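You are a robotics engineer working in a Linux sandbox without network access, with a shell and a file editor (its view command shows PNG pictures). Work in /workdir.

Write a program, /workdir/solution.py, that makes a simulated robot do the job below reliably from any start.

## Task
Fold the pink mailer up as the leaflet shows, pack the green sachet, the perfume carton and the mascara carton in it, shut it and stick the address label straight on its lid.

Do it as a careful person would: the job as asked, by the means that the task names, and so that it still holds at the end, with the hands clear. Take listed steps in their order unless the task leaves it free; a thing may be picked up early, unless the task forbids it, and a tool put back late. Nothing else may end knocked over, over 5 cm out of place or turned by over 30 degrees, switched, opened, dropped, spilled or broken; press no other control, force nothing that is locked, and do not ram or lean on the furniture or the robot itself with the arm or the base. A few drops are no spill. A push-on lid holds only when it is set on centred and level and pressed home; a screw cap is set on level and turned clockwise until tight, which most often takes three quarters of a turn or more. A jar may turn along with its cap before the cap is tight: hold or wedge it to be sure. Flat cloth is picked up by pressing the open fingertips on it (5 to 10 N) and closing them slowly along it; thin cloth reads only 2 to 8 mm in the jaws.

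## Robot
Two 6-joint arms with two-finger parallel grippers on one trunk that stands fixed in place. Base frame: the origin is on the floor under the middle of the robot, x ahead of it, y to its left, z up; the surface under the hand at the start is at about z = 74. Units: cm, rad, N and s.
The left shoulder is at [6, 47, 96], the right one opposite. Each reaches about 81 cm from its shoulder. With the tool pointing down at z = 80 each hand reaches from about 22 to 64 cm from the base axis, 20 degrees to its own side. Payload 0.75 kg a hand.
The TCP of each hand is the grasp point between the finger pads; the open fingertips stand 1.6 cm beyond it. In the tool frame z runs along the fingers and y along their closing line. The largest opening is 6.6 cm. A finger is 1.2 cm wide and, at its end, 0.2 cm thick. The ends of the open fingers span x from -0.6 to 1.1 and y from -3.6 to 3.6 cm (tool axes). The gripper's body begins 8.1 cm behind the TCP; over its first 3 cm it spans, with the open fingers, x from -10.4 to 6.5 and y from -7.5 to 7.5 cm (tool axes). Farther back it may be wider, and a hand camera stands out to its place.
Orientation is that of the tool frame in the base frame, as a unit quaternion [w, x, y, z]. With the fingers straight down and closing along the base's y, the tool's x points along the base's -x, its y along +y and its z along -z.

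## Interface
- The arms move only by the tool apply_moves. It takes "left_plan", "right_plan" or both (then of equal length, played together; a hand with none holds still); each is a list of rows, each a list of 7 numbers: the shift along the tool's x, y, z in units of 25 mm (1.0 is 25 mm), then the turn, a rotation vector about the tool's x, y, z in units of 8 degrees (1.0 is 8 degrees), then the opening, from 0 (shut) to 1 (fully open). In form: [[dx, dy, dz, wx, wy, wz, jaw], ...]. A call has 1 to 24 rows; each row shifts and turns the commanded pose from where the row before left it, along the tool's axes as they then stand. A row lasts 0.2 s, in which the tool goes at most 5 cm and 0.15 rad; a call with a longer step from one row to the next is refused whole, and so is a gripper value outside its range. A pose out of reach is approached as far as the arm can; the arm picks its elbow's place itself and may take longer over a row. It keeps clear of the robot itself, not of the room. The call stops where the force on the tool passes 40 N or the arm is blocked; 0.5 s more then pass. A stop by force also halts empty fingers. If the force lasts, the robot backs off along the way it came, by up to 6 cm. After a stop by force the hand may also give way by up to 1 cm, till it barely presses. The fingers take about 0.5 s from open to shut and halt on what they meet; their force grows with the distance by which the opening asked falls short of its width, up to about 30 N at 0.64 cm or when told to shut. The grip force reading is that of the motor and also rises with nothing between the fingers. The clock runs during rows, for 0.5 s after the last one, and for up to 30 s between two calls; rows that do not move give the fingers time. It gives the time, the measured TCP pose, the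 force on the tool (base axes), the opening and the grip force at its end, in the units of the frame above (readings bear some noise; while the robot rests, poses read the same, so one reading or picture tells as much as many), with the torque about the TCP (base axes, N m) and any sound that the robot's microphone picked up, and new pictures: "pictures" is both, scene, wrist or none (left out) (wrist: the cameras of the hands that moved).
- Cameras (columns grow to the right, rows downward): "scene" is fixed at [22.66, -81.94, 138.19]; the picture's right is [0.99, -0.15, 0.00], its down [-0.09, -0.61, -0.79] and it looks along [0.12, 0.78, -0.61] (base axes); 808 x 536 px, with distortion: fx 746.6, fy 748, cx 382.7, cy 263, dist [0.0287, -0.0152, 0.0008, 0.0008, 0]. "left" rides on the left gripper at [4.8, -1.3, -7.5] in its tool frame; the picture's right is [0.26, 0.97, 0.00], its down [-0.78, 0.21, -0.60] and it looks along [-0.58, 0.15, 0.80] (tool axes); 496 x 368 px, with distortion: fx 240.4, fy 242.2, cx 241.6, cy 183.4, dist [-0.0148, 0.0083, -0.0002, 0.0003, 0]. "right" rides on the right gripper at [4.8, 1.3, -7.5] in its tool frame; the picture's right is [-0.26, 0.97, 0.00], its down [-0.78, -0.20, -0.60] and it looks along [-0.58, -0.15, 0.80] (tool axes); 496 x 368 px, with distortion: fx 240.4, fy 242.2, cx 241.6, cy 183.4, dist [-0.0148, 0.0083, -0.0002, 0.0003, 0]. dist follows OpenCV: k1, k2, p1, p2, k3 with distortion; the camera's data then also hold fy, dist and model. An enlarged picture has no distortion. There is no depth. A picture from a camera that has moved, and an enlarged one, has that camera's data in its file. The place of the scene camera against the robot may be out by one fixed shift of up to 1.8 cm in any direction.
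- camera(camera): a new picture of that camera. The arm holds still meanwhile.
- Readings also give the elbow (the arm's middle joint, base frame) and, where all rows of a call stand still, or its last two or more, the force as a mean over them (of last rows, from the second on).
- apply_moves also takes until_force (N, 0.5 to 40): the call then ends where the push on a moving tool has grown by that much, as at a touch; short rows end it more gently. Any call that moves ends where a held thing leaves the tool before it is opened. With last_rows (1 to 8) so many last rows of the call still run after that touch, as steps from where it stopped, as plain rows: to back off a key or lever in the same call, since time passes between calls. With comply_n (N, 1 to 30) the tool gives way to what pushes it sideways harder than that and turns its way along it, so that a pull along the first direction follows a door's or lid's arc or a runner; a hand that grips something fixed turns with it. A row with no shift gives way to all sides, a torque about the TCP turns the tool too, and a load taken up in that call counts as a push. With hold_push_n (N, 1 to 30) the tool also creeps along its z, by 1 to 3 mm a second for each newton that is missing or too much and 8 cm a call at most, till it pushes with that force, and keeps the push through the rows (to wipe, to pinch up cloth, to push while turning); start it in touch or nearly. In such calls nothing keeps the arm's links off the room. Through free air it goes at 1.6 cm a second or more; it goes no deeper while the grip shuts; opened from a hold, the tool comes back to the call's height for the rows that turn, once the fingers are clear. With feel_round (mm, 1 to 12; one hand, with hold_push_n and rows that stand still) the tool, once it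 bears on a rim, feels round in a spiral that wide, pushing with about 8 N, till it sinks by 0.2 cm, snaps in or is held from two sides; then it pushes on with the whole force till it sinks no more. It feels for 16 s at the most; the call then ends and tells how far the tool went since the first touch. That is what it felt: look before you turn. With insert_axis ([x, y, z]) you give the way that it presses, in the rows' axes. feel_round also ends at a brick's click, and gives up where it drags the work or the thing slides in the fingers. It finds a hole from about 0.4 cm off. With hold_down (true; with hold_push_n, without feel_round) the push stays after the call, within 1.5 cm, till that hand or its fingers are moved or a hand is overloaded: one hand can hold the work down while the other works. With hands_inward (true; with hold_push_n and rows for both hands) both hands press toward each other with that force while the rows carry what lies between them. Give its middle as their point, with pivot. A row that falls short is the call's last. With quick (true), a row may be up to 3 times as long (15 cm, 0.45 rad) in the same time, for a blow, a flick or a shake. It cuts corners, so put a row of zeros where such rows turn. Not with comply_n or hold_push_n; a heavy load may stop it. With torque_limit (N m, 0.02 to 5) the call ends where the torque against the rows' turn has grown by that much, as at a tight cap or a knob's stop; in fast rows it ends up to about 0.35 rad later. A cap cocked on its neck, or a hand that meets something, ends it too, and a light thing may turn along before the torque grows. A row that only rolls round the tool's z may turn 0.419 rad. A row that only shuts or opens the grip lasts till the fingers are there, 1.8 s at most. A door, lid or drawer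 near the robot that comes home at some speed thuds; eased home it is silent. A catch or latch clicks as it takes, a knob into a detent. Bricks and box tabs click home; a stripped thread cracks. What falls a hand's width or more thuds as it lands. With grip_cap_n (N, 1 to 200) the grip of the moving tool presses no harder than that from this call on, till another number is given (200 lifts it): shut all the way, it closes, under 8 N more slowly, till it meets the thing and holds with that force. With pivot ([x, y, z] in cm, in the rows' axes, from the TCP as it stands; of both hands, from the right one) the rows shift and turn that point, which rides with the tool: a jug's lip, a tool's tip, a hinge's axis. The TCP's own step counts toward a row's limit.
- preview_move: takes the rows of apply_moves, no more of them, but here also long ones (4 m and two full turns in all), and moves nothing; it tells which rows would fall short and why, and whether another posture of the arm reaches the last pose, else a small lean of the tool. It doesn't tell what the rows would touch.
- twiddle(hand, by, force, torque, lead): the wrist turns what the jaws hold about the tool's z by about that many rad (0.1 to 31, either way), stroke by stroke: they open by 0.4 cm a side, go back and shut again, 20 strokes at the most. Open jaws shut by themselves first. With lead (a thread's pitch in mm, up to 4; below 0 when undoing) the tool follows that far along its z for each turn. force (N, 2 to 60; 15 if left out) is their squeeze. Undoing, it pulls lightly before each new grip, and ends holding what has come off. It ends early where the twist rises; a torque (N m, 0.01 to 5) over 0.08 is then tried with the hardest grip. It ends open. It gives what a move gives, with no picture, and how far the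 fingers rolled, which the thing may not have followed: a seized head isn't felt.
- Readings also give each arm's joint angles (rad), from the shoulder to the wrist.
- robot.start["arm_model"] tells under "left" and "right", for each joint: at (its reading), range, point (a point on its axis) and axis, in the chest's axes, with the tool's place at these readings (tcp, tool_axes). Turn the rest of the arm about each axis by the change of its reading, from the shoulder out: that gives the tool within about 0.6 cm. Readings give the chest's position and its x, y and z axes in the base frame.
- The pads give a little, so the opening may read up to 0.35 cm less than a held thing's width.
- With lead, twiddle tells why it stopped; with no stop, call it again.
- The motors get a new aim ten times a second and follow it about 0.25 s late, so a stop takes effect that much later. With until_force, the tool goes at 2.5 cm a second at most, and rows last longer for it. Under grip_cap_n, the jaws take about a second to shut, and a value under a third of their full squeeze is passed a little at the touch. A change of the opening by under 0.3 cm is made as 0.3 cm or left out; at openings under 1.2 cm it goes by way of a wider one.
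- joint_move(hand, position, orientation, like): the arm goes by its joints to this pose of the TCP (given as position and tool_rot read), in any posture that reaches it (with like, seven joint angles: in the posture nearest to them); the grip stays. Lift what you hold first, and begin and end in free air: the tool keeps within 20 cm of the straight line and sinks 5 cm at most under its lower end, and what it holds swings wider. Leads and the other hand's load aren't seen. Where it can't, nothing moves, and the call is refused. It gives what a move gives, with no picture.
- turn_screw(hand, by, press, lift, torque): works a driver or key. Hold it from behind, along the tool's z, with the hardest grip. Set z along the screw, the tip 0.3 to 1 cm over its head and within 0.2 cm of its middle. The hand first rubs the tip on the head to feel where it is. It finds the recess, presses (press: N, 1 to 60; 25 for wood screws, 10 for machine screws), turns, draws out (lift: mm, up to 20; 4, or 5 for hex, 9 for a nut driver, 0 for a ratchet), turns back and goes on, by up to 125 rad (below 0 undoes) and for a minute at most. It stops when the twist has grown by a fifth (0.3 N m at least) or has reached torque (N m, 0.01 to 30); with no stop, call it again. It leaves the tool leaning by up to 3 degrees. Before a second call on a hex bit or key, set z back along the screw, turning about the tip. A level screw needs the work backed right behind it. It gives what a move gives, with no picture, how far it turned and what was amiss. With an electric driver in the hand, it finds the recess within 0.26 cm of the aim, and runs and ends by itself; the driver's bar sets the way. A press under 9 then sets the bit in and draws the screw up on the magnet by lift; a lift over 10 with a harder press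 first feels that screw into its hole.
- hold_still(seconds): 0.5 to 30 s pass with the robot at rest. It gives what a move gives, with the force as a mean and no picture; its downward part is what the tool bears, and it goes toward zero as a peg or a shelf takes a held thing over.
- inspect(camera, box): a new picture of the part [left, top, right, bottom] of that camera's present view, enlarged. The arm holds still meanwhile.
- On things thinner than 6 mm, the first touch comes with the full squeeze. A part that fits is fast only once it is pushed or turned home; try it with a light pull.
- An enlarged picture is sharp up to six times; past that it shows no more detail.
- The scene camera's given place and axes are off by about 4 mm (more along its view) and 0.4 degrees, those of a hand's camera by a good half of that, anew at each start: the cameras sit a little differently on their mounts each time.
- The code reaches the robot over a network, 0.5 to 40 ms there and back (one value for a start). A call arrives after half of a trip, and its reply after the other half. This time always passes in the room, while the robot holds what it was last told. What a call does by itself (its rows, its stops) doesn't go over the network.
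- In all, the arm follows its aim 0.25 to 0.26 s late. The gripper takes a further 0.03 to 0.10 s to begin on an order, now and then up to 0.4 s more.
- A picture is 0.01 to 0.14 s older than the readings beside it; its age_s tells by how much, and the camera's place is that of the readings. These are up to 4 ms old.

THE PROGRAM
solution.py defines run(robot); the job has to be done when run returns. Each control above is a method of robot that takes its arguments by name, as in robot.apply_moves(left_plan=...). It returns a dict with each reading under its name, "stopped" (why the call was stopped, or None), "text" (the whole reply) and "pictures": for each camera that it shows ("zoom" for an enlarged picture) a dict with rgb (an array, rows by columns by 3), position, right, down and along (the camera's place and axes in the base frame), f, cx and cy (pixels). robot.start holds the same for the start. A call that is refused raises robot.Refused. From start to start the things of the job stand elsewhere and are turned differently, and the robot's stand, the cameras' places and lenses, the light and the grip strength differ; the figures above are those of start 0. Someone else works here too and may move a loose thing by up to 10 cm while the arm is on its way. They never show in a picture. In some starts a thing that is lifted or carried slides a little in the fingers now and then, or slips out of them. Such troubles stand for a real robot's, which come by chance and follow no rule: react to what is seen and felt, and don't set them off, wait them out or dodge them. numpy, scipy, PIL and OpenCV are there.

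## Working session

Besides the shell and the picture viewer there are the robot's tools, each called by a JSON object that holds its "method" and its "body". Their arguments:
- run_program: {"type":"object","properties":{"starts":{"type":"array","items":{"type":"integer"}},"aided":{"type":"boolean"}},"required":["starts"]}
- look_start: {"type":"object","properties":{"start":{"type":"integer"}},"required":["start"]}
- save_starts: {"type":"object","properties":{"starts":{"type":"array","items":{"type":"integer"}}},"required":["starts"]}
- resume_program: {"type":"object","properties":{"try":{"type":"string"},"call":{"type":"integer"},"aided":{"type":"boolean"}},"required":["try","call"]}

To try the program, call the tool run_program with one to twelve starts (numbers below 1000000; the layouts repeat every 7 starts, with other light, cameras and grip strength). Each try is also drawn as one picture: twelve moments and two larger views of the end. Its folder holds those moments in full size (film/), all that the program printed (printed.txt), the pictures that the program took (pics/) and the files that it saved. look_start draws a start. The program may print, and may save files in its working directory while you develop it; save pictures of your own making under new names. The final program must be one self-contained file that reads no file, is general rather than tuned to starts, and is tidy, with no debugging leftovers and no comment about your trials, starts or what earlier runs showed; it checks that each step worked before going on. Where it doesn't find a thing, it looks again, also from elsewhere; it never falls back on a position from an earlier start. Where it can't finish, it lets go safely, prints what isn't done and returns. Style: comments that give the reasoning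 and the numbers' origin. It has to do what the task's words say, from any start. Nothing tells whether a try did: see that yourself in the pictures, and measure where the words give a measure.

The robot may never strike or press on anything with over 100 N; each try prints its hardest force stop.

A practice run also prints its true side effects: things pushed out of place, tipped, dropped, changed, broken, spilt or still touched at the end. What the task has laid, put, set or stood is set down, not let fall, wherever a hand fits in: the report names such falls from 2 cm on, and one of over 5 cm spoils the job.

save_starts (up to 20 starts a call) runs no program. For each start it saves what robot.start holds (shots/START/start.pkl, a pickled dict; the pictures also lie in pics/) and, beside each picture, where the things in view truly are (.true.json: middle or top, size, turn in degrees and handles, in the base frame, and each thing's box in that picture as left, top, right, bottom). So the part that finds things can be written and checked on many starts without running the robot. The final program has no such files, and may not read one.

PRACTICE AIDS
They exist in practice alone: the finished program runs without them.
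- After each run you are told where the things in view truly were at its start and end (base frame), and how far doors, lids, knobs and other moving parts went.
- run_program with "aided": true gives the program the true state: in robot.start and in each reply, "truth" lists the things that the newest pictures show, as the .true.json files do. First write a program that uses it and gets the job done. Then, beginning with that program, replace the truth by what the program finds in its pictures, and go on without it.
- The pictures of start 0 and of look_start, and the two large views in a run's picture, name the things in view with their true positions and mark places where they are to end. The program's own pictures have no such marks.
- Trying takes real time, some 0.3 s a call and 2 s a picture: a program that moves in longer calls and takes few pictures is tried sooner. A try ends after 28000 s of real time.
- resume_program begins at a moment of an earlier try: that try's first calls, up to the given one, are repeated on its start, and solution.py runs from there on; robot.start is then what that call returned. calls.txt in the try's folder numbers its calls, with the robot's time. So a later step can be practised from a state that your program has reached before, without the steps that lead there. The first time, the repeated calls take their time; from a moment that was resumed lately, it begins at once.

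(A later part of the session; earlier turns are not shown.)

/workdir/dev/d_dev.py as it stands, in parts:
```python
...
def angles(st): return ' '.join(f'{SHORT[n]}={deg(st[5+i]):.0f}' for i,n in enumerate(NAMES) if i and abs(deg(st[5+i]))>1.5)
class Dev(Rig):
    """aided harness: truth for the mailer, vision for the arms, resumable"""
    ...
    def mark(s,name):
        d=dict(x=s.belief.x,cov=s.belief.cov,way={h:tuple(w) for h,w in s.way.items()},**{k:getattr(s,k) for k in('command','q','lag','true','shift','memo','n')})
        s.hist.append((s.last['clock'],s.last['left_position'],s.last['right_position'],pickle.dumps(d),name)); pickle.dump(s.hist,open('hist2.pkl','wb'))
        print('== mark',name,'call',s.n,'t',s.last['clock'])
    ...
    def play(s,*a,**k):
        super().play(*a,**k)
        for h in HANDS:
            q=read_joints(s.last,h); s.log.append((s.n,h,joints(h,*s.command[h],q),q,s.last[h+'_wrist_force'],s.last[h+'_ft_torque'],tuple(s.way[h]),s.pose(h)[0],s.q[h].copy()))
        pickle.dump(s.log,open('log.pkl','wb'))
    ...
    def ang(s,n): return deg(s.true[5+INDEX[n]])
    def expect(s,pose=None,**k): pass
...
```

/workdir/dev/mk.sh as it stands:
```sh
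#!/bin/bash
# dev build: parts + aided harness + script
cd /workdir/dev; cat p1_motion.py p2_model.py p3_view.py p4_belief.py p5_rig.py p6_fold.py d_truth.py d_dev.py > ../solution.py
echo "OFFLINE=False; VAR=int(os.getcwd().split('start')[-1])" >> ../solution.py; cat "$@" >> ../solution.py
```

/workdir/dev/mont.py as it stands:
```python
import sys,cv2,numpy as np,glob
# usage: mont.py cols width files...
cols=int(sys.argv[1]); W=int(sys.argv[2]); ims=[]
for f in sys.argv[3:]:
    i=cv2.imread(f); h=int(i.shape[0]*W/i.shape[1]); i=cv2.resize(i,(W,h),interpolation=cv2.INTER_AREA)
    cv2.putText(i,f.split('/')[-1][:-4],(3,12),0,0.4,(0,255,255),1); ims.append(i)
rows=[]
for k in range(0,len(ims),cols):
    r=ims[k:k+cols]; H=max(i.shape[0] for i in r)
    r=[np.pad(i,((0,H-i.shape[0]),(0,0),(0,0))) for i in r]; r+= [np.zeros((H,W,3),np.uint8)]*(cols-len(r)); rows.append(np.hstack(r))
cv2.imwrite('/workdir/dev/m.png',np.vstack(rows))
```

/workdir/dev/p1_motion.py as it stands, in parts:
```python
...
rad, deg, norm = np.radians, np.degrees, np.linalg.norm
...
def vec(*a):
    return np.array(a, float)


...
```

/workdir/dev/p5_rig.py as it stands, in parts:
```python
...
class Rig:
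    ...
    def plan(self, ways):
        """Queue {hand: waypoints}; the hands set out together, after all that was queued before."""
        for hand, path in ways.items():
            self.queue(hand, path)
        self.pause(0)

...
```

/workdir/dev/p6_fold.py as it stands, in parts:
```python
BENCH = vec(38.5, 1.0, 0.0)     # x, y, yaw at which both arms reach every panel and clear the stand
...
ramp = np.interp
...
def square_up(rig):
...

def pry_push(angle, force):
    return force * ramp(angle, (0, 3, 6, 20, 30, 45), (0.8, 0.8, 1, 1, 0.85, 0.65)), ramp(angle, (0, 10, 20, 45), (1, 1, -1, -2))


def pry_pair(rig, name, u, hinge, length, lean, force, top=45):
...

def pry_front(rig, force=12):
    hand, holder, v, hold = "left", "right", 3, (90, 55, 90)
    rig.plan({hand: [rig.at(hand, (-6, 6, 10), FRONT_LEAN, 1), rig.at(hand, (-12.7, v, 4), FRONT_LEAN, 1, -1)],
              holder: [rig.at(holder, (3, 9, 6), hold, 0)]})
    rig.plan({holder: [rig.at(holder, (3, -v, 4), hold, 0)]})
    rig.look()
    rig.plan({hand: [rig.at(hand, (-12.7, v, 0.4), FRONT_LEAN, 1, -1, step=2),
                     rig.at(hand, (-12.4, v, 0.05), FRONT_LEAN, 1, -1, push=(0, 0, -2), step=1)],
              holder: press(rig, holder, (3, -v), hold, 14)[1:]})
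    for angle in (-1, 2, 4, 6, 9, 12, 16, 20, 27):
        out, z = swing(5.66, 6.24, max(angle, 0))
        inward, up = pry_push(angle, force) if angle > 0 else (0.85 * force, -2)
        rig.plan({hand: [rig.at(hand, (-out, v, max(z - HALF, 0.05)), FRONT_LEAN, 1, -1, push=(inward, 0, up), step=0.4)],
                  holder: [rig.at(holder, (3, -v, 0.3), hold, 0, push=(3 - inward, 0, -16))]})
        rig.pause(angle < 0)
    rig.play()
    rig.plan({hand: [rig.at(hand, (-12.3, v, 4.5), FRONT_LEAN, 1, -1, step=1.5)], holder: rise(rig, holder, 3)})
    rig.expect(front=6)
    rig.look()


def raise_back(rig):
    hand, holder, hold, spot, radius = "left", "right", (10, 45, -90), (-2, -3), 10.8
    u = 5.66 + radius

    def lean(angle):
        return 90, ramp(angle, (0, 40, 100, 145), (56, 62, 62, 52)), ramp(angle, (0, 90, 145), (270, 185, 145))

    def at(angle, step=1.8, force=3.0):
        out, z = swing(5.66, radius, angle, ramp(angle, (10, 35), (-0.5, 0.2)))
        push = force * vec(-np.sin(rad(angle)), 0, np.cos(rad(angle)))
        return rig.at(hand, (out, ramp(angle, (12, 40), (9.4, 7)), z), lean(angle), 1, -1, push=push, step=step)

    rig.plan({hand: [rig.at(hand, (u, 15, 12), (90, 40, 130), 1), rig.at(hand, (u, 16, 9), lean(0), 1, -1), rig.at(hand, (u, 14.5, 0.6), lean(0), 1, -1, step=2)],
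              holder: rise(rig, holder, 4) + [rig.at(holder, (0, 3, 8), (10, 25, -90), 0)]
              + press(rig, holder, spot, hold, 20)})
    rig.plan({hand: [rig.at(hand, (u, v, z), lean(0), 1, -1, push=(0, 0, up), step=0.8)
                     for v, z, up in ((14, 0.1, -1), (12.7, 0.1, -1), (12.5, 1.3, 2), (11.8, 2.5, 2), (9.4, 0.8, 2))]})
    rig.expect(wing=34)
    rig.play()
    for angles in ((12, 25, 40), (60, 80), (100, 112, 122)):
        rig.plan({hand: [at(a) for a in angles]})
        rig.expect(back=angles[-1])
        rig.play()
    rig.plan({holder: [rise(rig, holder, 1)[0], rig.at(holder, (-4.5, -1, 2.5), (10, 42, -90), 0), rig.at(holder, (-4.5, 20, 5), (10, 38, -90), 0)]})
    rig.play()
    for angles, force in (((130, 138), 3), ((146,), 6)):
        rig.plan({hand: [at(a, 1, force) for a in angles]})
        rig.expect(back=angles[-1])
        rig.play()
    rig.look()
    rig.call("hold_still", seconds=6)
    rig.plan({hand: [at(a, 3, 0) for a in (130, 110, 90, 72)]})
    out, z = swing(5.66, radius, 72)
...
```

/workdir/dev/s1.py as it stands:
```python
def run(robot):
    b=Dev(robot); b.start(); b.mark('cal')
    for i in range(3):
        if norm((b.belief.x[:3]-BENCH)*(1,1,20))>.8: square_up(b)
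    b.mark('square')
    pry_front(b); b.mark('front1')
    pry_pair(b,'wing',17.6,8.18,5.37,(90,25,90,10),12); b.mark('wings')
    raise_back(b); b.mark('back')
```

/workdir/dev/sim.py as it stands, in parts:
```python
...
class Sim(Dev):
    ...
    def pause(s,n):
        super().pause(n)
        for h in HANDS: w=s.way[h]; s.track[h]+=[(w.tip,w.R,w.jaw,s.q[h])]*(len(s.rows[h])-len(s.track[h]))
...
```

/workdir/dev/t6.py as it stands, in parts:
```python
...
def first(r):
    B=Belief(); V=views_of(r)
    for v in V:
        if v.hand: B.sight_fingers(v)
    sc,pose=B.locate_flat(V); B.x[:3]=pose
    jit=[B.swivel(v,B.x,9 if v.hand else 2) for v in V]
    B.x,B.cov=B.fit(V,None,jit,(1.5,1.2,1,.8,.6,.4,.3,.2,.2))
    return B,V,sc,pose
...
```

{"method": "run_program", "body": {"starts": [0,5], "aided": true}}

```text
start 0: the program ran to its end; ended at 67 s after 22 calls; force stops 0; side effects: none; picture: runs/026_start0/film.png
truly, at the start (base frame, cm): pink mailer middle [34.6, -5.7, 74.1], turned -59.0 degrees; green sachet middle [45.7, -35.1, 78.4], turned -89.0 degrees; pink mailer inside top [35.0, -5.5, 74.3], turned -59.0 degrees; perfume carton middle [38.2, -35.3, 77.2], turned -86.0 degrees; mascara carton middle [30.7, -35.4, 77.2], turned -80.0 degrees; address label middle [35.7, 37.3, 81.5], turned -73.0 degrees; pink mailer back wall middle [42.2, -1.2, 74.1], turned to -0.0 degrees (shut 90.0, open 0.0); pink mailer left back ear middle [36.2, 8.6, 74.1], turned to 0.0 degrees (shut 90.0, open 0.0); pink mailer left outer wall middle [28.2, 5.1, 74.1], turned to -0.0 degrees (shut 90.0, open 0.0); pink mailer left wall top middle [26.4, 8.0, 74.1], turned to 0.0 degrees (shut 90.0, open 0.0); sample block middle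 [37.7, -35.3, 75.2], turned -89.0 degrees; pink mailer front wall middle [27.1, -10.2, 74.1], turned to 0.0 degrees (shut 90.0, open 0.0); pink mailer left front ear middle [21.3, -0.3, 74.1], turned to -0.0 degrees (shut 90.0, open 0.0); pink mailer lid middle [49.6, 3.3, 74.1], turned to -0.0 degrees (shut 90.0, open 0.0); pink mailer left inner wall middle [24.7, 11.0, 74.1], turned to 0.0 degrees (shut 90.0, open 0.0); pink mailer left lid wing middle [44.2, 12.3, 74.1], turned to 0.0 degrees (shut 90.0, open 0.0)
truly, at the end (base frame, cm): pink mailer middle [34.7, -25.5, 77.0], turned -92.0 degrees; green sachet middle [46.2, -37.9, 78.4], turned -96.0 degrees; pink mailer inside top [35.1, -25.5, 77.1], turned -92.0 degrees; mascara carton middle [31.0, -36.2, 77.2], turned -88.0 degrees; address label middle [35.7, 37.3, 81.5], turned -73.0 degrees; pink mailer left front ear middle [26.8, -13.7, 78.0], turned to 23.3 degrees (shut 90.0, open 0.0); pink mailer left outer wall middle [35.1, -13.1, 75.5], turned to 1.9 degrees (shut 90.0, open 0.0); pink mailer front wall middle [26.1, -25.0, 78.6], turned to 5.2 degrees (shut 90.0, open 0.0); pink mailer left wall top middle [35.2, -9.6, 75.2], turned to 1.8 degrees (shut 90.0, open 0.0); pink mailer left back ear middle [43.6, -14.4, 74.6], turned to 1.1 degrees (shut 90.0, open 0.0); pink mailer left inner wall middle [35.4, -6.2, 75.0], turned to 1.4 degrees (shut 90.0, open 0.0); pink mailer back wall middle [43.5, -25.9, 76.0], turned to 5.6 degrees (shut 90.0, open 0.0); pink mailer right front ear middle [25.9, -36.4, 80.0], turned to 0.0 degrees (shut 90.0, open 0.0); pink mailer right outer wall middle [34.3, -37.8, 78.7], turned to 0.1 degrees (shut 90.0, open 0.0); sample block middle [37.9, -37.0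, 75.2], turned -96.0 degrees; pink mailer left lid wing middle [52.5, -16.1, 75.9], turned to 42.3 degrees (shut 90.0, open 0.0)
truly, parts that move: pink mailer back wall turns from 90 (shut) to 0 (open) degrees: -0 at the start, -0 to 6 on the way, 5.6 at the end; pink mailer left back ear turns from 90 (shut) to 0 (open) degrees: 0 at the start, 0 to 1.1 on the way, 1.1 at the end; pink mailer left outer wall turns from 90 (shut) to 0 (open) degrees: -0 at the start, -0 to 1.9 on the way, 1.9 at the end; pink mailer left wall top turns from 90 (shut) to 0 (open) degrees: 0 at the start, 0 to 1.8 on the way, 1.8 at the end; pink mailer front wall turns from 90 (shut) to 0 (open) degrees: 0 at the start, 0 to 18.4 on the way, 5.2 at the end; pink mailer left front ear turns from 90 (shut) to 0 (open) degrees: -0 at the start, -0 to 23.3 on the way, 23.3 at the end; pink mailer lid turns from 90 (shut) to 0 (open) degrees: -0 at the start, -0.7 to -0 on the way, -0.7 at the end; pink mailer left inner wall turns from 90 (shut) to 0 (open) degrees: 0 at the start, 0 to 1.4 on the way, 1.4 at the end
1 2.4 l 10.0 9.3 16.1 F 2 -9 -1 w6.6; r -3.3 13.4 15.8 F -7 0 0 w6.6;  | 34.6 -5.7 30.9
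2 6.0 l 9.5 8.5 14.2 F 3 -6 -3 w6.6; r -2.7 12.3 13.7 F 1 -0 1 w6.6;  | 34.6 -5.7 30.9
shift [ 0.23 -0.18 -0.01]
== mark cal call 2 t 6.0
3 11.5 l 11.7 14.3 0.1 F -8 7 16 w0.0; r 2.6 9.9 0.2 F 1 9 13 w0.0;  | 36.8 -1.1 12.0
4 14.0 l 16.0 13.7 5.6 F 1 1 -4 w0.0; r 2.0 8.3 4.9 F -0 -0 -3 w0.0;  | 37.6 0.6 2.0
5 17.2 l 4.1 13.6 5.4 F -0 1 -4 w0.0; r 3.5 12.4 5.2 F 3 -1 -3 w0.0;  | 38.8 1.3 0.5
== mark square call 5 t 17.2
6 21.7 l -9.3 2.9 4.6 F 0 0 2 w6.6; r 3.1 -2.9 3.7 F -6 6 2 w0.0;  | 38.8 1.3 0.5
7 25.9 l -7.5 4.1 2.4 F -11 6 -6 w6.6; r 2.8 -3.2 0.8 F 2 5 28 w0.0; F=18 | 39.6 1.7 -2.8
8 27.4 l -9.3 3.1 4.8 F 2 -7 -3 w6.6; r 2.5 -3.0 2.5 F 5 -7 -6 w0.0; F=2 | 39.2 1.7 -4.2
== mark front1 call 8 t 27.4
9 30.6 l 17.4 11.6 5.5 F -10 4 1 w6.6; r 17.2 11.8 4.8 F 0 -1 -3 w6.6; F=2 | 39.2 1.7 -4.1
10 34.5 l 17.2 7.8 6.2 F 1 6 2 w6.6; r 18.0 9.4 5.0 F 1 8 0 w6.6; F=2 Lw=60 Rw=42 | 39.0 1.5 -3.7
11 35.7 l 17.0 10.6 6.3 F 7 -3 -4 w6.6; r 17.1 10.7 5.9 F 9 -7 -4 w6.6; F=2 Lw=27 Rw=16 | 38.7 1.7 -4.0
== mark wings call 11 t 35.7
12 41.2 l 16.3 14.0 11.7 F 0 0 2 w6.6; r -1.8 -2.6 0.2 F -2 10 26 w0.0; F=2 Lw=27 Rw=16 | 38.7 1.7 -4.1
13 45.4 l 17.1 8.2 4.0 F -9 6 2 w6.6; F=2 Lw=42 Rw=16 | 38.7 1.7 -4.2
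14 47.2 l 11.3 5.0 9.4 F 8 -4 -4 w6.6; F=2 B=3 Lw=44 Rw=16 | 38.7 1.7 -4.2
15 48.9 l 3.6 6.0 11.4 F 7 -2 -4 w6.6; F=2 B=3 Lw=43 Rw=16 | 38.7 1.7 -4.2
16 50.8 l -3.9 7.3 8.5 F 5 -2 -4 w6.6; F=2 B=3 Lw=43 Rw=16 | 38.7 1.7 -4.2
17 53.3 r -4.4 19.9 5.2 F 1 -5 -3 w0.0; F=2 B=6 Lw=43 Rw=16 | 34.6 -20.5 -3.0 z78.8 t14
18 54.6 l -5.7 7.8 6.4 F 2 0 3 w6.6; F=2 B=6 Lw=43 Rw=16 | 34.5 -20.5 -2.0 z78.8 t14
19 55.6 l -7.2 8.1 4.2 F 2 0 2 w6.6; F=2 B=6 Lw=43 Rw=16 | 34.5 -20.5 -2.0 z78.8 t14
20 56.3 F=2 B=6 Lw=43 Rw=16 | 34.5 -20.6 -2.0 z78.8 t14
22 67.1 l 5.8 16.5 13.4 F 6 -6 -4 w6.6; F=5 B=6 Lo=2 Lt=2 Lfe=23 Lw=42 Rw=16 | 34.7 -25.5 -2.0 z77.0 t11
== mark back call 22 t 67.1

start 5: the program ran to its end; ended at 67 s after 22 calls; force stops 0; side effects: swap holder was pushed out of place; swap box is still touched; picture: runs/026_start5/film.png
truly, at the start (base frame, cm): pink mailer middle [36.6, 3.9, 74.1], turned -123.0 degrees; green sachet middle [45.9, -33.4, 78.4], turned -95.0 degrees; pink mailer inside top [36.9, 3.7, 74.3], turned -123.0 degrees; perfume carton middle [38.5, -32.7, 77.2], turned -92.0 degrees; mascara carton middle [31.0, -32.0, 77.2], turned -86.0 degrees; address label middle [43.8, 37.4, 81.5], turned -104.0 degrees; sample block middle [38.0, -32.7, 75.2], turned -95.0 degrees; pink mailer front wall middle [29.2, 8.6, 74.1], turned to 0.0 degrees (shut 90.0, open 0.0); pink mailer right lid wing middle [45.7, -14.4, 74.1], turned to 0.0 degrees (shut 90.0, open 0.0); pink mailer right front ear middle [23.1, -1.2, 74.1], turned to -0.0 degrees (shut 90.0, open 0.0); pink mailer right back ear middle [37.7, -10.5, 74.1], turned to 0.0 degrees (shut 90.0, open 0.0); pink mailer left front ear middle [35.5, 18.2, 74.1], turned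 to -0.0 degrees (shut 90.0, open 0.0); pink mailer right outer wall middle [29.9, -6.7, 74.1], turned to -0.0 degrees (shut 90.0, open 0.0); pink mailer left outer wall middle [43.3, 14.4, 74.1], turned to -0.0 degrees (shut 90.0, open 0.0); pink mailer right wall top middle [28.0, -9.6, 74.1], turned to 0.0 degrees (shut 90.0, open 0.0); pink mailer right inner wall middle [26.1, -12.5, 74.1], turned to 0.0 degrees (shut 90.0, open 0.0)
truly, at the end (base frame, cm): pink mailer middle [35.2, -22.1, 78.6], turned -91.0 degrees; green sachet middle [45.1, -49.3, 78.4], turned -91.0 degrees; pink mailer inside top [35.6, -22.1, 78.6], turned -91.0 degrees; perfume carton middle [37.3, -50.9, 77.2], turned -91.0 degrees; mascara carton middle [30.2, -48.5, 77.2], turned -84.0 degrees; address label middle [43.8, 37.4, 81.5], turned -104.0 degrees; pink mailer front wall middle [26.8, -21.9, 81.1], turned to 0.6 degrees (shut 90.0, open 0.0); pink mailer left outer wall middle [35.4, -9.6, 78.2], turned to 0.4 degrees (shut 90.0, open 0.0); pink mailer left inner wall middle [35.6, -2.7, 78.0], turned to -0.1 degrees (shut 90.0, open 0.0); pink mailer left wall top middle [35.5, -6.2, 78.1], turned to 0.4 degrees (shut 90.0, open 0.0); pink mailer back wall middle [43.7, -22.4, 76.5], turned to 8.2 degrees (shut 90.0, open 0.0); pink mailer left back ear middle [43.8, -10.9, 76.2], turned to 0.8 degrees (shut 90.0, open 0.0); pink mailer right front ear middle [26.7, -33.4, 81.4], turned to 0.1 degrees (shut 90.0, open 0.0); pink mailer right outer wall middle [34.9, -34.6, 78.9], turned to -0.8 degrees (shut 90.0, open 0.0); pink mailer left lid wing middle [52.7, -12.6, 76.7], turned to 42.2 degrees (shut 90.0, open 0.0); pink mailer right back ear middle [43.4, -33.9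, 77.0], turned to 1.1 degrees (shut 90.0, open 0.0)
truly, parts that move: pink mailer front wall turns from 90 (shut) to 0 (open) degrees: 0 at the start, 0 to 15 on the way, 0.6 at the end; pink mailer right lid wing turns from 90 (shut) to 0 (open) degrees: 0 at the start, 0 to 48.2 on the way, 20.1 at the end; pink mailer right front ear turns from 90 (shut) to 0 (open) degrees: -0 at the start, -0 to 0.1 on the way, 0.1 at the end; pink mailer right back ear turns from 90 (shut) to 0 (open) degrees: 0 at the start, 0 to 1.3 on the way, 1.1 at the end; pink mailer left front ear turns from 90 (shut) to 0 (open) degrees: -0 at the start, -0 to 0.1 on the way, 0.1 at the end; pink mailer right outer wall turns from 90 (shut) to 0 (open) degrees: -0 at the start, -1.1 to 1 on the way, -0.8 at the end; pink mailer left outer wall turns from 90 (shut) to 0 (open) degrees: -0 at the start, -0 to 0.6 on the way, 0.4 at the end; pink mailer right wall top turns from 90 (shut) to 0 (open) degrees: 0 at the start, -1.2 to 0.7 on the way, -1.1 at the end
1 2.9 l -3.5 13.1 15.9 F 1 -0 3 w6.6; r 10.4 8.9 15.9 F -2 7 0 w6.6;  | 36.6 3.9 -32.6
2 6.4 l -3.3 12.0 13.7 F 6 1 -4 w6.6; r 9.8 8.1 13.9 F 3 -5 -3 w6.6;  | 36.6 3.9 -32.6
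shift [-0.1  -0.02  0.  ]
== mark cal call 2 t 6.4
3 11.9 l -2.1 10.6 0.2 F 7 2 5 w0.0; r 12.9 10.8 0.1 F -7 5 12 w0.0;  | 38.1 1.4 -2.2
4 13.9 l -2.0 10.7 5.1 F -2 -0 -4 w0.0; r 13.3 10.7 5.3 F 1 -2 -4 w0.0;  | 38.0 1.4 -1.5
5 17.1 l 3.1 12.5 5.4 F 2 -0 -3 w0.0; r 4.3 13.6 5.3 F 0 0 -5 w0.0;  | 39.0 0.9 -0.2
== mark square call 5 t 17.1
6 21.6 l -9.6 2.8 4.3 F -3 6 1 w6.6; r 3.0 -3.0 3.7 F -6 4 3 w0.0;  | 39.0 0.9 -0.1
7 25.8 l -7.4 4.2 2.0 F -11 4 -7 w6.6; r 2.7 -3.2 0.8 F 2 4 30 w0.0; F=15 | 39.7 1.3 -4.0 z74.3 t1
8 27.4 l -9.2 3.1 4.6 F 4 -8 -2 w6.6; r 2.6 -3.0 2.5 F 5 -6 -5 w0.0;  | 39.5 1.2 -4.8
== mark front1 call 8 t 27.4
9 30.6 l 17.4 11.7 5.4 F -11 5 1 w6.6; r 17.5 11.6 4.8 F 2 -1 -4 w6.6;  | 39.5 1.2 -4.8
10 34.6 l 17.5 8.7 5.6 F 0 7 1 w6.6; r 17.5 8.8 5.4 F -1 9 2 w6.6; Lw=51 Rw=48 | 39.7 1.1 -4.6
11 35.7 l 17.0 10.5 6.1 F 12 -6 -3 w6.6; r 17.2 10.8 6.1 F 9 -7 -3 w6.6; Lw=22 Rw=20 | 39.2 1.0 -4.3
== mark wings call 11 t 35.7
12 41.1 l 16.3 14.1 11.5 F 2 -1 2 w6.6; r -1.8 -2.9 0.3 F -1 7 24 w0.0; Lw=22 Rw=20 | 39.2 1.0 -4.2
13 45.2 l 16.7 7.8 3.7 F -10 5 4 w6.6; Lw=33 Rw=20 | 39.2 1.0 -4.2
14 47.0 l 12.6 7.1 8.4 F 11 -1 -6 w6.6; B=20 Lid=6 Lw=90 Rw=20 | 39.2 1.0 -4.3
15 48.9 l 3.5 6.1 11.2 F 7 -3 -4 w6.6; B=3 Lid=6 Lw=43 Rw=20 | 39.2 1.0 -4.3
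16 50.8 l -4.0 7.3 8.3 F 6 -3 -4 w6.6; B=3 Lid=6 Lw=43 Rw=20 | 39.2 1.0 -4.3
17 53.4 r -4.2 20.0 5.1 F 2 -4 -5 w0.0; B=6 Lid=6 Lw=43 Rw=20 | 35.1 -21.6 -4.0 z78.8 t15
18 54.8 l -5.8 7.8 6.3 F 2 -1 2 w6.6; B=6 Lid=6 Lw=43 Rw=20 | 35.1 -21.6 -4.0 z78.7 t15
19 55.8 l -7.3 8.1 4.0 F 3 -1 2 w6.6; B=6 Lid=6 Lw=43 Rw=20 | 35.1 -21.6 -4.0 z78.8 t15
20 56.6 B=6 Lw=43 Rw=20 | 35.1 -21.6 -4.0 z78.8 t15
22 67.5 l 6.0 16.6 13.1 F 7 -5 -4 w6.6; B=8 Lw=42 Rw=20 | 35.2 -22.1 -1.0 z78.6 t17
== mark back call 22 t 67.5
```

```bash
cd /workdir/dev
python - <<'E'
s=open('p6_fold.py').read()
a=s.index('def pry_front'); b=s.index('def raise_back')
t=s[a:b].replace("(90, 55, 90)","(90, 42, 90)").replace("(3, -v","(3.5, -v").replace("(3, 9, 6)","(3.5, 9, 6)").replace("force=12","force=13").replace("20, 27)","20, 26, 33)")
t=t.replace("pry_push(angle, force)","pry_push(min(angle, 20), force)").replace("rig.plan({hand: [rig.at(hand, (-12.3, v, 4.5)","rig.plan({hand: [rig.at(hand, (-12.3, v, 5)")
u=s[b:]
u=u.replace("ramp(angle, (10, 35), (-0.5, 0.2))","0.15").replace("ramp(angle, (12, 40), (9.4, 7))","8.2").replace("vec(-np.sin(rad(angle)), 0, np.cos(rad(angle)))","vec(-np.sin(rad(angle)), -0.7, np.cos(rad(angle)))")
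a2=u.index("    rig.plan({hand: [rig.at(hand, (u, v, z)"); b2=u.index("    rig.expect(wing=34)")
u=u[:a2]+'''    rig.plan({hand: [rig.at(hand, (u, v, 0.05), lean(0), 1, -1, push=(0, -inward, -2), step=0.9) for v, inward in ((13.5, 0), (8.4, 3))]})
    rig.pause(1)
'''+u[b2:]
u=u.replace("((12, 25, 40), (60, 80), (100, 112, 122))","((6, 15), (25, 40), (60, 80), (100, 112, 122))").replace("        rig.expect(back=angles[-1])\n        rig.play()\n    rig.plan({holder","        rig.expect(back=angles[-1])\n        rig.play()\n        rig.need('back', angles[-1] - 22)\n    rig.plan({holder")
open('p6_fold.py','w').write(s[:a]+t+u)
s=open('d_dev.py').read()
s+='''    def need(s,n,lo):
        if s.ang(n)<lo: s.play('both'); print('FAILED',n,s.ang(n),lo); raise SystemExit
'''
open('d_dev.py','w').write(s)
E
python sim.py s1.py 37,-1.5,5; ./mk.sh s1.py; grep -n "mark\|^[0-9]* " ../runs/026_start0/calls.txt | head -8 | cut -c1-100
```

```text
start:24 rows 16 
== cal t 4
square_up:44 rows 24 
== square t 9
pry_front:77 rows 20 
pry_front:87 rows 20 
pry_front:90 rows 4 
== front1 t 19
pry_pair:54 rows 12 
pry_pair:63 rows 17 
pry_pair:66 rows 2 
== wings t 27
raise_back:111 rows 40 [l fin-table 0.7@32] [l fin-Lw 0.3@39]
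raise_back:115 rows 3 [l fin-Lw 0.3@2]
raise_back:115 rows 4 [l fin-Lw 0.5@3]
raise_back:115 rows 6 
raise_back:115 rows 7 [r rail-Lid 0.7@6]
raise_back:118 rows 10 
raise_back:122 rows 4 
raise_back:122 rows 2 
raise_back:123 rows 0 
raise_back:129 rows 12 
== back t 50
1:1 2.4 s apply_moves
2:2 6.0 s apply_moves
3:3 11.5 s apply_moves
4:4 14.0 s apply_moves
5:5 17.2 s apply_moves
6:6 21.7 s apply_moves
7:7 25.9 s apply_moves
8:8 27.4 s apply_moves
```

```bash
cd /workdir/dev; cat >> d_dev.py <<'E'
    def steps(s,*L):
        for name,f in L:
            if name in s.memo: continue
            try: f()
            except SystemExit: return
            s.memo[name]=1; s.mark(name)
def square(b):
    for i in range(3):
        if norm((b.belief.x[:3]-BENCH)*(1,1,20))>.8: square_up(b)
E
cat > s1.py <<'E'
def run(robot):
    b=Dev(robot)
    b.steps(('cal',b.start),('square',lambda:square(b)),('front1',lambda:pry_front(b)),
      ('wings',lambda:pry_pair(b,'wing',17.6,8.18,5.37,(90,25,90,10),12)),('back',lambda:raise_back(b)))
E
python sim.py s1.py 37,-1.5,5 | tail -3; ./mk.sh s1.py
```

```text
raise_back:123 rows 0 
raise_back:129 rows 12 
== back t 50
```

{"method": "run_program", "body": {"starts": [1,2], "aided": true}}

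```text
start 1: the program crashed; ended at 24 s after 7 calls; force stops 1, the hardest at 40 N; side effects: swap box is still touched; picture: runs/027_start1/film.png
truly, at the start (base frame, cm): pink mailer middle [35.0, -4.4, 74.1], turned -60.0 degrees; green sachet middle [48.2, -32.6, 78.4], turned -91.0 degrees; pink mailer inside top [35.4, -4.2, 74.3], turned -60.0 degrees; perfume carton middle [40.7, -32.4, 77.2], turned -89.0 degrees; mascara carton middle [33.2, -32.3, 77.2], turned -83.0 degrees; address label middle [39.2, 38.8, 81.5], turned -110.0 degrees; sample block middle [40.2, -32.4, 75.2], turned -91.0 degrees; pink mailer left outer wall middle [28.8, 6.4, 74.1], turned to -0.0 degrees (shut 90.0, open 0.0); pink mailer right inner wall middle [44.7, -21.3, 74.1], turned to 0.0 degrees (shut 90.0, open 0.0); pink mailer left back ear middle [36.9, 9.9, 74.1], turned to 0.0 degrees (shut 90.0, open 0.0); pink mailer right wall top middle [43.0, -18.3, 74.1], turned to 0.0 degrees (shut 90.0, open 0.0); pink mailer back wall middle [42.7, 0.0, 74.1], turned to -0.0 degrees (shut 90.0, open 0.0); pink mailer right front ear middle [33.2, -18.7, 74.1], turned to -0.0 degrees (shut 90.0, open 0.0); pink mailer left wall top middle [27.1, 9.5, 74.1], turned to 0.0 degrees (shut 90.0, open 0.0); pink mailer right outer wall middle [41.3, -15.3, 74.1], turned to -0.0 degrees (shut 90.0, open 0.0); pink mailer left front ear middle [21.8, 1.3, 74.1], turned to -0.0 degrees (shut 90.0, open 0.0)
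truly, at the end (base frame, cm): pink mailer middle [38.3, 1.3, 74.1], turned -89.0 degrees; green sachet middle [48.2, -32.6, 78.4], turned -91.0 degrees; pink mailer inside top [38.7, 1.3, 74.3], turned -89.0 degrees; perfume carton middle [40.7, -32.4, 77.2], turned -89.0 degrees; mascara carton middle [33.2, -32.3, 77.2], turned -83.0 degrees; address label middle [39.2, 38.8, 81.5], turned -110.0 degrees; pink mailer front wall middle [29.5, 1.2, 74.2], turned to 0.2 degrees (shut 90.0, open 0.0); pink mailer back wall middle [47.1, 1.4, 74.2], turned to 0.1 degrees (shut 90.0, open 0.0); pink mailer left front ear middle [29.5, 12.7, 74.2], turned to 0.1 degrees (shut 90.0, open 0.0); pink mailer left back ear middle [46.8, 12.9, 74.2], turned to 0.5 degrees (shut 90.0, open 0.0); pink mailer left outer wall middle [38.2, 13.8, 74.2], turned to 0.5 degrees (shut 90.0, open 0.0); pink mailer lid middle [55.7, 1.5, 74.2], turned to -0.1 degrees (shut 90.0, open 0.0); pink mailer right back ear middle [47.1, -10.1, 74.2], turned to 0.2 degrees (shut 90.0, open 0.0); pink mailer right front ear middle [29.8, -10.3, 74.2], turned to 0.0 degrees (shut 90.0, open 0.0); pink mailer right outer wall middle [38.4, -11.2, 74.2], turned to 0.1 degrees (shut 90.0, open 0.0); pink mailer left wall top middle [38.1, 17.3, 74.2], turned to 0.7 degrees (shut 90.0, open 0.0)
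truly, parts that move: pink mailer left outer wall turns from 90 (shut) to 0 (open) degrees: -0 at the start, -0 to 0.5 on the way, 0.5 at the end; pink mailer right inner wall turns from 90 (shut) to 0 (open) degrees: 0 at the start, 0 to 0 on the way, -0 at the end; pink mailer left back ear turns from 90 (shut) to 0 (open) degrees: 0 at the start, 0 to 0.5 on the way, 0.5 at the end; pink mailer right wall top turns from 90 (shut) to 0 (open) degrees: 0 at the start, 0 to 0.9 on the way, 0.9 at the end; pink mailer back wall turns from 90 (shut) to 0 (open) degrees: -0 at the start, -0 to 0.1 on the way, 0.1 at the end; pink mailer right front ear turns from 90 (shut) to 0 (open) degrees: -0 at the start, -0 to 0.1 on the way, 0 at the end; pink mailer left wall top turns from 90 (shut) to 0 (open) degrees: 0 at the start, 0 to 1.1 on the way, 0.7 at the end; pink mailer right outer wall turns from 90 (shut) to 0 (open) degrees: -0 at the start, -0 to 0.1 on the way, 0.1 at the end
1 2.2 l 9.8 9.4 15.9 F 3 -10 -0 w6.6; r -3.0 13.4 16.0 F 1 0 2 w6.6;  | 35.0 -4.4 29.8
2 5.6 l 9.4 8.6 14.1 F 5 -5 -3 w6.6; r -2.5 12.4 13.8 F 6 0 -3 w6.6;  | 35.0 -4.4 29.8
shift [ 0.77 -0.04 -0.01]
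== mark cal call 2 t 5.6
3 11.2 l 11.8 13.5 0.2 F -8 4 15 w0.0; r 0.7 9.1 0.2 F 5 5 8 w0.0;  | 36.8 -0.4 7.0
4 13.5 l 14.2 13.2 5.4 F 0 1 -4 w0.0; r 0.9 9.2 5.0 F 1 -1 -3 w0.0;  | 37.3 0.5 1.6
5 16.6 l 3.9 13.5 5.3 F -0 1 -4 w0.0; r 3.1 12.3 5.5 F 1 -1 -4 w0.0;  | 38.0 1.2 -0.2
== mark square call 5 t 16.6
6 21.4 l -9.4 3.0 4.4 F -4 6 2 w6.6; r 3.3 -2.9 4.0 F -7 7 2 w0.0;  | 38.0 1.2 -0.1
  !! ['stopped in row 12 (right hand): the force on the tool passed its limit at 40 N (the readings are from after the stop); the commanded pose is now the measured one']
7 24.3 l -8.4 2.8 1.2 F -1 3 2 w6.6; r 3.3 -2.8 0.2 F -1 2 1 w0.0;  | 38.3 1.3 0.7
Traceback (most recent call last):
  File "solution.py", line 822, in run
    b.steps(('cal',b.start),('square',lambda:square(b)),('front1',lambda:pry_front(b)),
    ~~~~~~~^^^^^^^^^^^^^^^^^^^^^^^^^^^^^^^^^^^^^^^^^^^^^^^^^^^^^^^^^^^^^^^^^^^^^^^^^^^^
  File "solution.py", line 813, in steps
    try: f()
         ~^^
  File "solution.py", line 822, in <lambda>
    b.steps(('cal',b.start),('square',lambda:square(b)),('front1',lambda:pry_front(b)),
                                                                         ~~~~~~~~~^^^
  File "solution.py", line 681, in pry_front
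    rig.play()
    ~~~~~~~~^^
  File "solution.py", line 787, in play
    super().play(*a,**k)
    ~~~~~~~~~~~~^^^^^^^^
  File "solution.py", line 590, in play
    raise Blocked(reply["stopped"] or "a pose was out of reach")
<run_path>.Blocked: stopped in row 12 (right hand): the force on the tool passed its limit at 40 N (the readings are from after the stop); the commanded pose is now the measured one

start 2: the program crashed; ended at 66 s after 23 calls; force stops 0; side effects: swap box left front ear is still touched; swap box lid is still touched; picture: runs/027_start2/film.png
truly, at the start (base frame, cm): pink mailer middle [37.0, -1.5, 74.1], turned -85.0 degrees; green sachet middle [46.6, -34.2, 78.4], turned -90.0 degrees; pink mailer inside top [37.4, -1.5, 74.3], turned -85.0 degrees; perfume carton middle [39.1, -34.2, 77.2], turned -87.0 degrees; mascara carton middle [31.6, -34.2, 77.2], turned -81.0 degrees; address label middle [38.8, 37.5, 81.5], turned -105.0 degrees; pink mailer left outer wall middle [35.8, 10.9, 74.1], turned to -0.0 degrees (shut 90.0, open 0.0); pink mailer left front ear middle [27.3, 9.2, 74.1], turned to -0.0 degrees (shut 90.0, open 0.0); pink mailer front wall middle [28.2, -2.3, 74.1], turned to 0.0 degrees (shut 90.0, open 0.0); pink mailer left wall top middle [35.5, 14.4, 74.1], turned to 0.0 degrees (shut 90.0, open 0.0); pink mailer left back ear middle [44.6, 10.7, 74.1], turned to 0.0 degrees (shut 90.0, open 0.0); pink mailer back wall middle [45.7, -0.7, 74.1], turned to -0.0 degrees (shut 90.0, open 0.0); pink mailer left inner wall middle [35.2, 17.8, 74.1], turned to 0.0 degrees (shut 90.0, open 0.0); pink mailer right outer wall middle [38.1, -14.0, 74.1], turned to -0.0 degrees (shut 90.0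, open 0.0); pink mailer right front ear middle [29.4, -13.7, 74.1], turned to -0.0 degrees (shut 90.0, open 0.0); pink mailer left lid wing middle [53.4, 10.5, 74.1], turned to 0.0 degrees (shut 90.0, open 0.0)
truly, at the end (base frame, cm): pink mailer middle [24.7, -1.7, 76.1], turned -51.0 degrees; green sachet middle [46.6, -34.2, 78.4], turned -90.0 degrees; perfume carton middle [39.1, -34.2, 77.2], turned -87.0 degrees; address label middle [38.8, 37.5, 81.5], turned -105.0 degrees; pink mailer right inner wall middle [36.8, -16.5, 79.3], turned to -0.1 degrees (shut 90.0, open 0.0); pink mailer back wall middle [26.9, 1.0, 80.2], turned to 111.5 degrees (shut 90.0, open 0.0); pink mailer right front ear middle [25.5, -16.0, 76.2], turned to -0.8 degrees (shut 90.0, open 0.0); pink mailer right outer wall middle [32.5, -11.2, 78.2], turned to -1.2 degrees (shut 90.0, open 0.0); pink mailer right back ear middle [34.1, -7.7, 82.1], turned to 0.2 degrees (shut 90.0, open 0.0); pink mailer lid middle [21.7, -1.8, 86.5], turned to 5.9 degrees (shut 90.0, open 0.0); pink mailer right lid wing middle [28.2, -9.9, 88.3], turned to -1.2 degrees (shut 90.0, open 0.0); pink mailer left back ear middle [20.0, 9.9, 78.2], turned to -2.5 degrees (shut 90.0, open 0.0); pink mailer left lid wing middle [16.0, 6.6, 85.6], turned to -33.1 degrees (shut 90.0, open 0.0); pink mailer left outer wall middle [17.0, 7.9, 74.0], turned to -0.0 degrees (shut 90.0, open 0.0); sample block middle [38.6, -34.2, 75.2], turned -90.0 degrees; pink mailer front wall middle [18.3, -7.3, 74.2], turned to 13.4 degrees (shut 90.0, open 0.0)
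truly, parts that move: pink mailer left outer wall turns from 90 (shut) to 0 (open) degrees: -0 at the start, -0 to 0.7 on the way, -0 at the end; pink mailer left front ear turns from 90 (shut) to 0 (open) degrees: -0 at the start, -0 to 0.2 on the way, 0.2 at the end; pink mailer front wall turns from 90 (shut) to 0 (open) degrees: 0 at the start, 0 to 33.5 on the way, 13.4 at the end; pink mailer left wall top turns from 90 (shut) to 0 (open) degrees: 0 at the start, 0 to 0.7 on the way, 0.5 at the end; pink mailer left back ear turns from 90 (shut) to 0 (open) degrees: 0 at the start, -9.6 to 0.4 on the way, -2.5 at the end; pink mailer back wall turns from 90 (shut) to 0 (open) degrees: -0 at the start, -0 to 121.8 on the way, 111.5 at the end; pink mailer left inner wall turns from 90 (shut) to 0 (open) degrees: 0 at the start, 0 to 0 on the way, -0 at the end; pink mailer right outer wall turns from 90 (shut) to 0 (open) degrees: -0 at the start, -1.2 to 0.4 on the way, -1.2 at the end
0.1 F -2 1 24 w0.0; F=11 B=5 Lw=18 Rw=4 | 38.2 0.7 -0.0
13 42.1 l 15.1 6.1 5.2 F 11 -3 -8 w6.6; F=11 B=15 Lid=3 Lw=24 Rw=4 | 38.2 0.7 -0.0
14 43.4 l 11.5 6.5 9.0 F 10 -2 -6 w6.6; F=11 B=41 Lid=5 Lw=16 Rw=4 | 38.2 0.7 -0.0
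15 45.1 l 3.7 7.3 11.4 F 8 -3 -6 w6.6; F=11 B=82 Lid=5 Lw=9 Rw=4 | 38.2 0.7 -0.0
16 47.0 l -3.7 8.4 8.8 F 6 -2 -4 w6.6; F=11 B=122 Lid=5 Lw=9 Rw=4 | 38.2 0.7 -0.1
17 49.5 r -4.3 20.0 5.2 F 2 -4 -4 w0.0; F=11 B=66 Lw=9 Rw=4 | 30.7 -2.3 24.4
18 51.0 l -6.1 8.8 6.1 F 2 0 3 w6.6; F=11 B=63 Lw=9 Rw=4 | 29.7 -2.9 29.1
19 52.1 l -7.1 8.7 4.9 F 3 -0 7 w6.6; F=11 B=62 Lid=2 Lbe=-10 Lw=10 Rw=4 | 29.2 -3.5 31.1
20 52.8 F=11 B=62 Lid=2 Lbe=-10 Lw=10 Rw=4 | 29.2 -3.5 31.1
22 64.7 l 6.8 8.0 7.9 F 13 -12 9 w6.6; F=11 B=114 Lid=3 Lw=-36 Rw=-4 | 24.3 -1.7 37.0 z75.8 t19
  !! ['stopped in row 3 (left hand): the arm was blocked (hand on something outside); the commanded pose is now the measured one']
23 65.7 l 7.1 7.9 8.8 F 2 9 2 w6.6; F=11 B=112 Lid=6 Lbe=-2 Lw=-33 | 24.7 -1.7 39.0 z76.1 t20
Traceback (most recent call last):
  File "solution.py", line 822, in run
    b.steps(('cal',b.start),('square',lambda:square(b)),('front1',lambda:pry_front(b)),
    ~~~~~~~^^^^^^^^^^^^^^^^^^^^^^^^^^^^^^^^^^^^^^^^^^^^^^^^^^^^^^^^^^^^^^^^^^^^^^^^^^^^
  File "solution.py", line 813, in steps
    try: f()
         ~^^
  File "solution.py", line 823, in <lambda>
    ('wings',lambda:pry_pair(b,'wing',17.6,8.18,5.37,(90,25,90,10),12)),('back',lambda:raise_back(b)))
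                                                                                       ~~~~~~~~~~^^^
  File "solution.py", line 723, in raise_back
    rig.look()
    ~~~~~~~~^^
  File "solution.py", line 807, in look
    s.play(s.pics); s.sync()
    ~~~~~~^^^^^^^^
  File "solution.py", line 787, in play
    super().play(*a,**k)
    ~~~~~~~~~~~~^^^^^^^^
  File "solution.py", line 590, in play
    raise Blocked(reply["stopped"] or "a pose was out of reach")
<run_path>.Blocked: stopped in row 3 (left hand): the arm was blocked (hand on something outside); the commanded pose is now the measured one
```

```bash
cd /workdir; head -16 runs/027_start2/printed.txt | cut -c1-150; cd dev; python - <<'E'
import pickle,numpy as np
np.set_printoptions(precision=1,suppress=True,linewidth=150)
for r in('027_start1','027_start2'):
    for l in pickle.load(open(f'/workdir/runs/{r}/log.pkl','rb')):
        if l[0] in(6,7) : print(r,l[0],l[1],(l[2]-l[3])*1e3,l[4],l[5])
E
python mont.py 2 500 ../runs/027_start1/film/*1[01]*.png; ls ../runs/027_start1/film
```

```text
1 2.8 l 5.2 12.7 15.9 F 7 -6 -1 w6.6; r 2.7 13.3 16.0 F -6 4 -0 w6.6;  | 37.0 -1.5 5.1
2 6.4 l 5.0 11.6 14.2 F 7 -3 -4 w6.6; r 2.9 12.3 14.0 F 5 -3 -3 w6.6;  | 37.0 -1.5 5.1
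shift [0.42 0.45 0.01]
== mark cal call 2 t 6.4
3 11.9 l 5.7 14.6 5.3 F 0 2 -5 w0.0; r 2.8 10.9 5.3 F -0 1 -4 w0.0;  | 38.4 0.6 -0.5
4 12.6  | 38.4 0.6 -0.5
== mark square call 4 t 12.6
5 17.3 l -9.3 2.9 4.4 F -3 8 1 w6.6; r 3.5 -3.1 3.8 F -5 7 2 w0.0;  | 38.4 0.6 -0.6
6 21.9 l -7.4 3.1 3.8 F -17 5 1 w6.6; r 3.5 -2.8 0.2 F 6 6 20 w0.0; F=34 | 38.6 0.6 -0.3
7 23.4 l -9.1 3.1 5.1 F 4 -8 -3 w6.6; r 3.0 -3.0 2.7 F 6 -7 -4 w0.0; F=11 | 38.1 0.7 -0.3
== mark front1 call 7 t 23.4
8 26.6 l 17.4 11.5 5.5 F -8 5 1 w6.6; r 17.5 11.7 5.2 F -9 6 2 w6.6; F=11 | 38.1 0.7 -0.2
9 30.6 l 14.9 5.7 5.0 F -1 1 -4 w6.6; r 15.0 5.7 5.2 F -3 2 -2 w6.6; F=11 Lw=4 Rw=4 | 38.2 0.7 0.4
10 31.7 l 17.2 10.5 6.5 F 11 -5 -3 w6.6; r 17.3 10.7 6.2 F 11 -6 -3 w6.6; F=11 Lw=4 Rw=4 | 38.2 0.7 0.4
== mark wings call 10 t 31.7
11 37.2 l 16.2 14.0 11.6 F 1 -1 2 w6.6; r -1.8 -2.8 0.1 F -2 3 18 w0.0; F=11 Lw=4 Rw=4 | 38.2 0.7 0.4
027_start1 6 left [-1.2  8.  -6.8 -2.6 -8.  -3.1] [-4.1, 6.4, 1.6] [0.06, 0.04, -0.02]
027_start1 6 right [  1.7  11.  -17.    0.7   1.3  10.8] [-6.7, -6.5, 2.0] [0.04, 0.02, 0.05]
027_start2 6 left [ 77.3 -19.5 -15.7  32.5 -21.9  -0.1] [-16.9, 5.0, 0.8] [-0.03, 0.27, -0.09]
027_start2 6 right [ 68.4  48.3  42.5  -2.2  15.  -13.6] [5.9, -5.7, 20.0] [0.13, -0.15, -0.14]
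027_start2 7 left [ -0.9 -20.    9.2  -9.4   2.6  -0.5] [4.2, -8.0, -3.1] [-0.04, -0.08, -0.02]
027_start2 7 right [ -1.2 -27.1  12.4   1.   -3.3   7.4] [6.1, 6.8, -3.9] [0.05, -0.09, -0.06]
00_0s.png
01_6s.png
02_6s.png
03_11s.png
04_11s.png
05_13s.png
06_13s.png
07_17s.png
08_17s.png
09_21s.png
10_21s.png
11_24s.png
```

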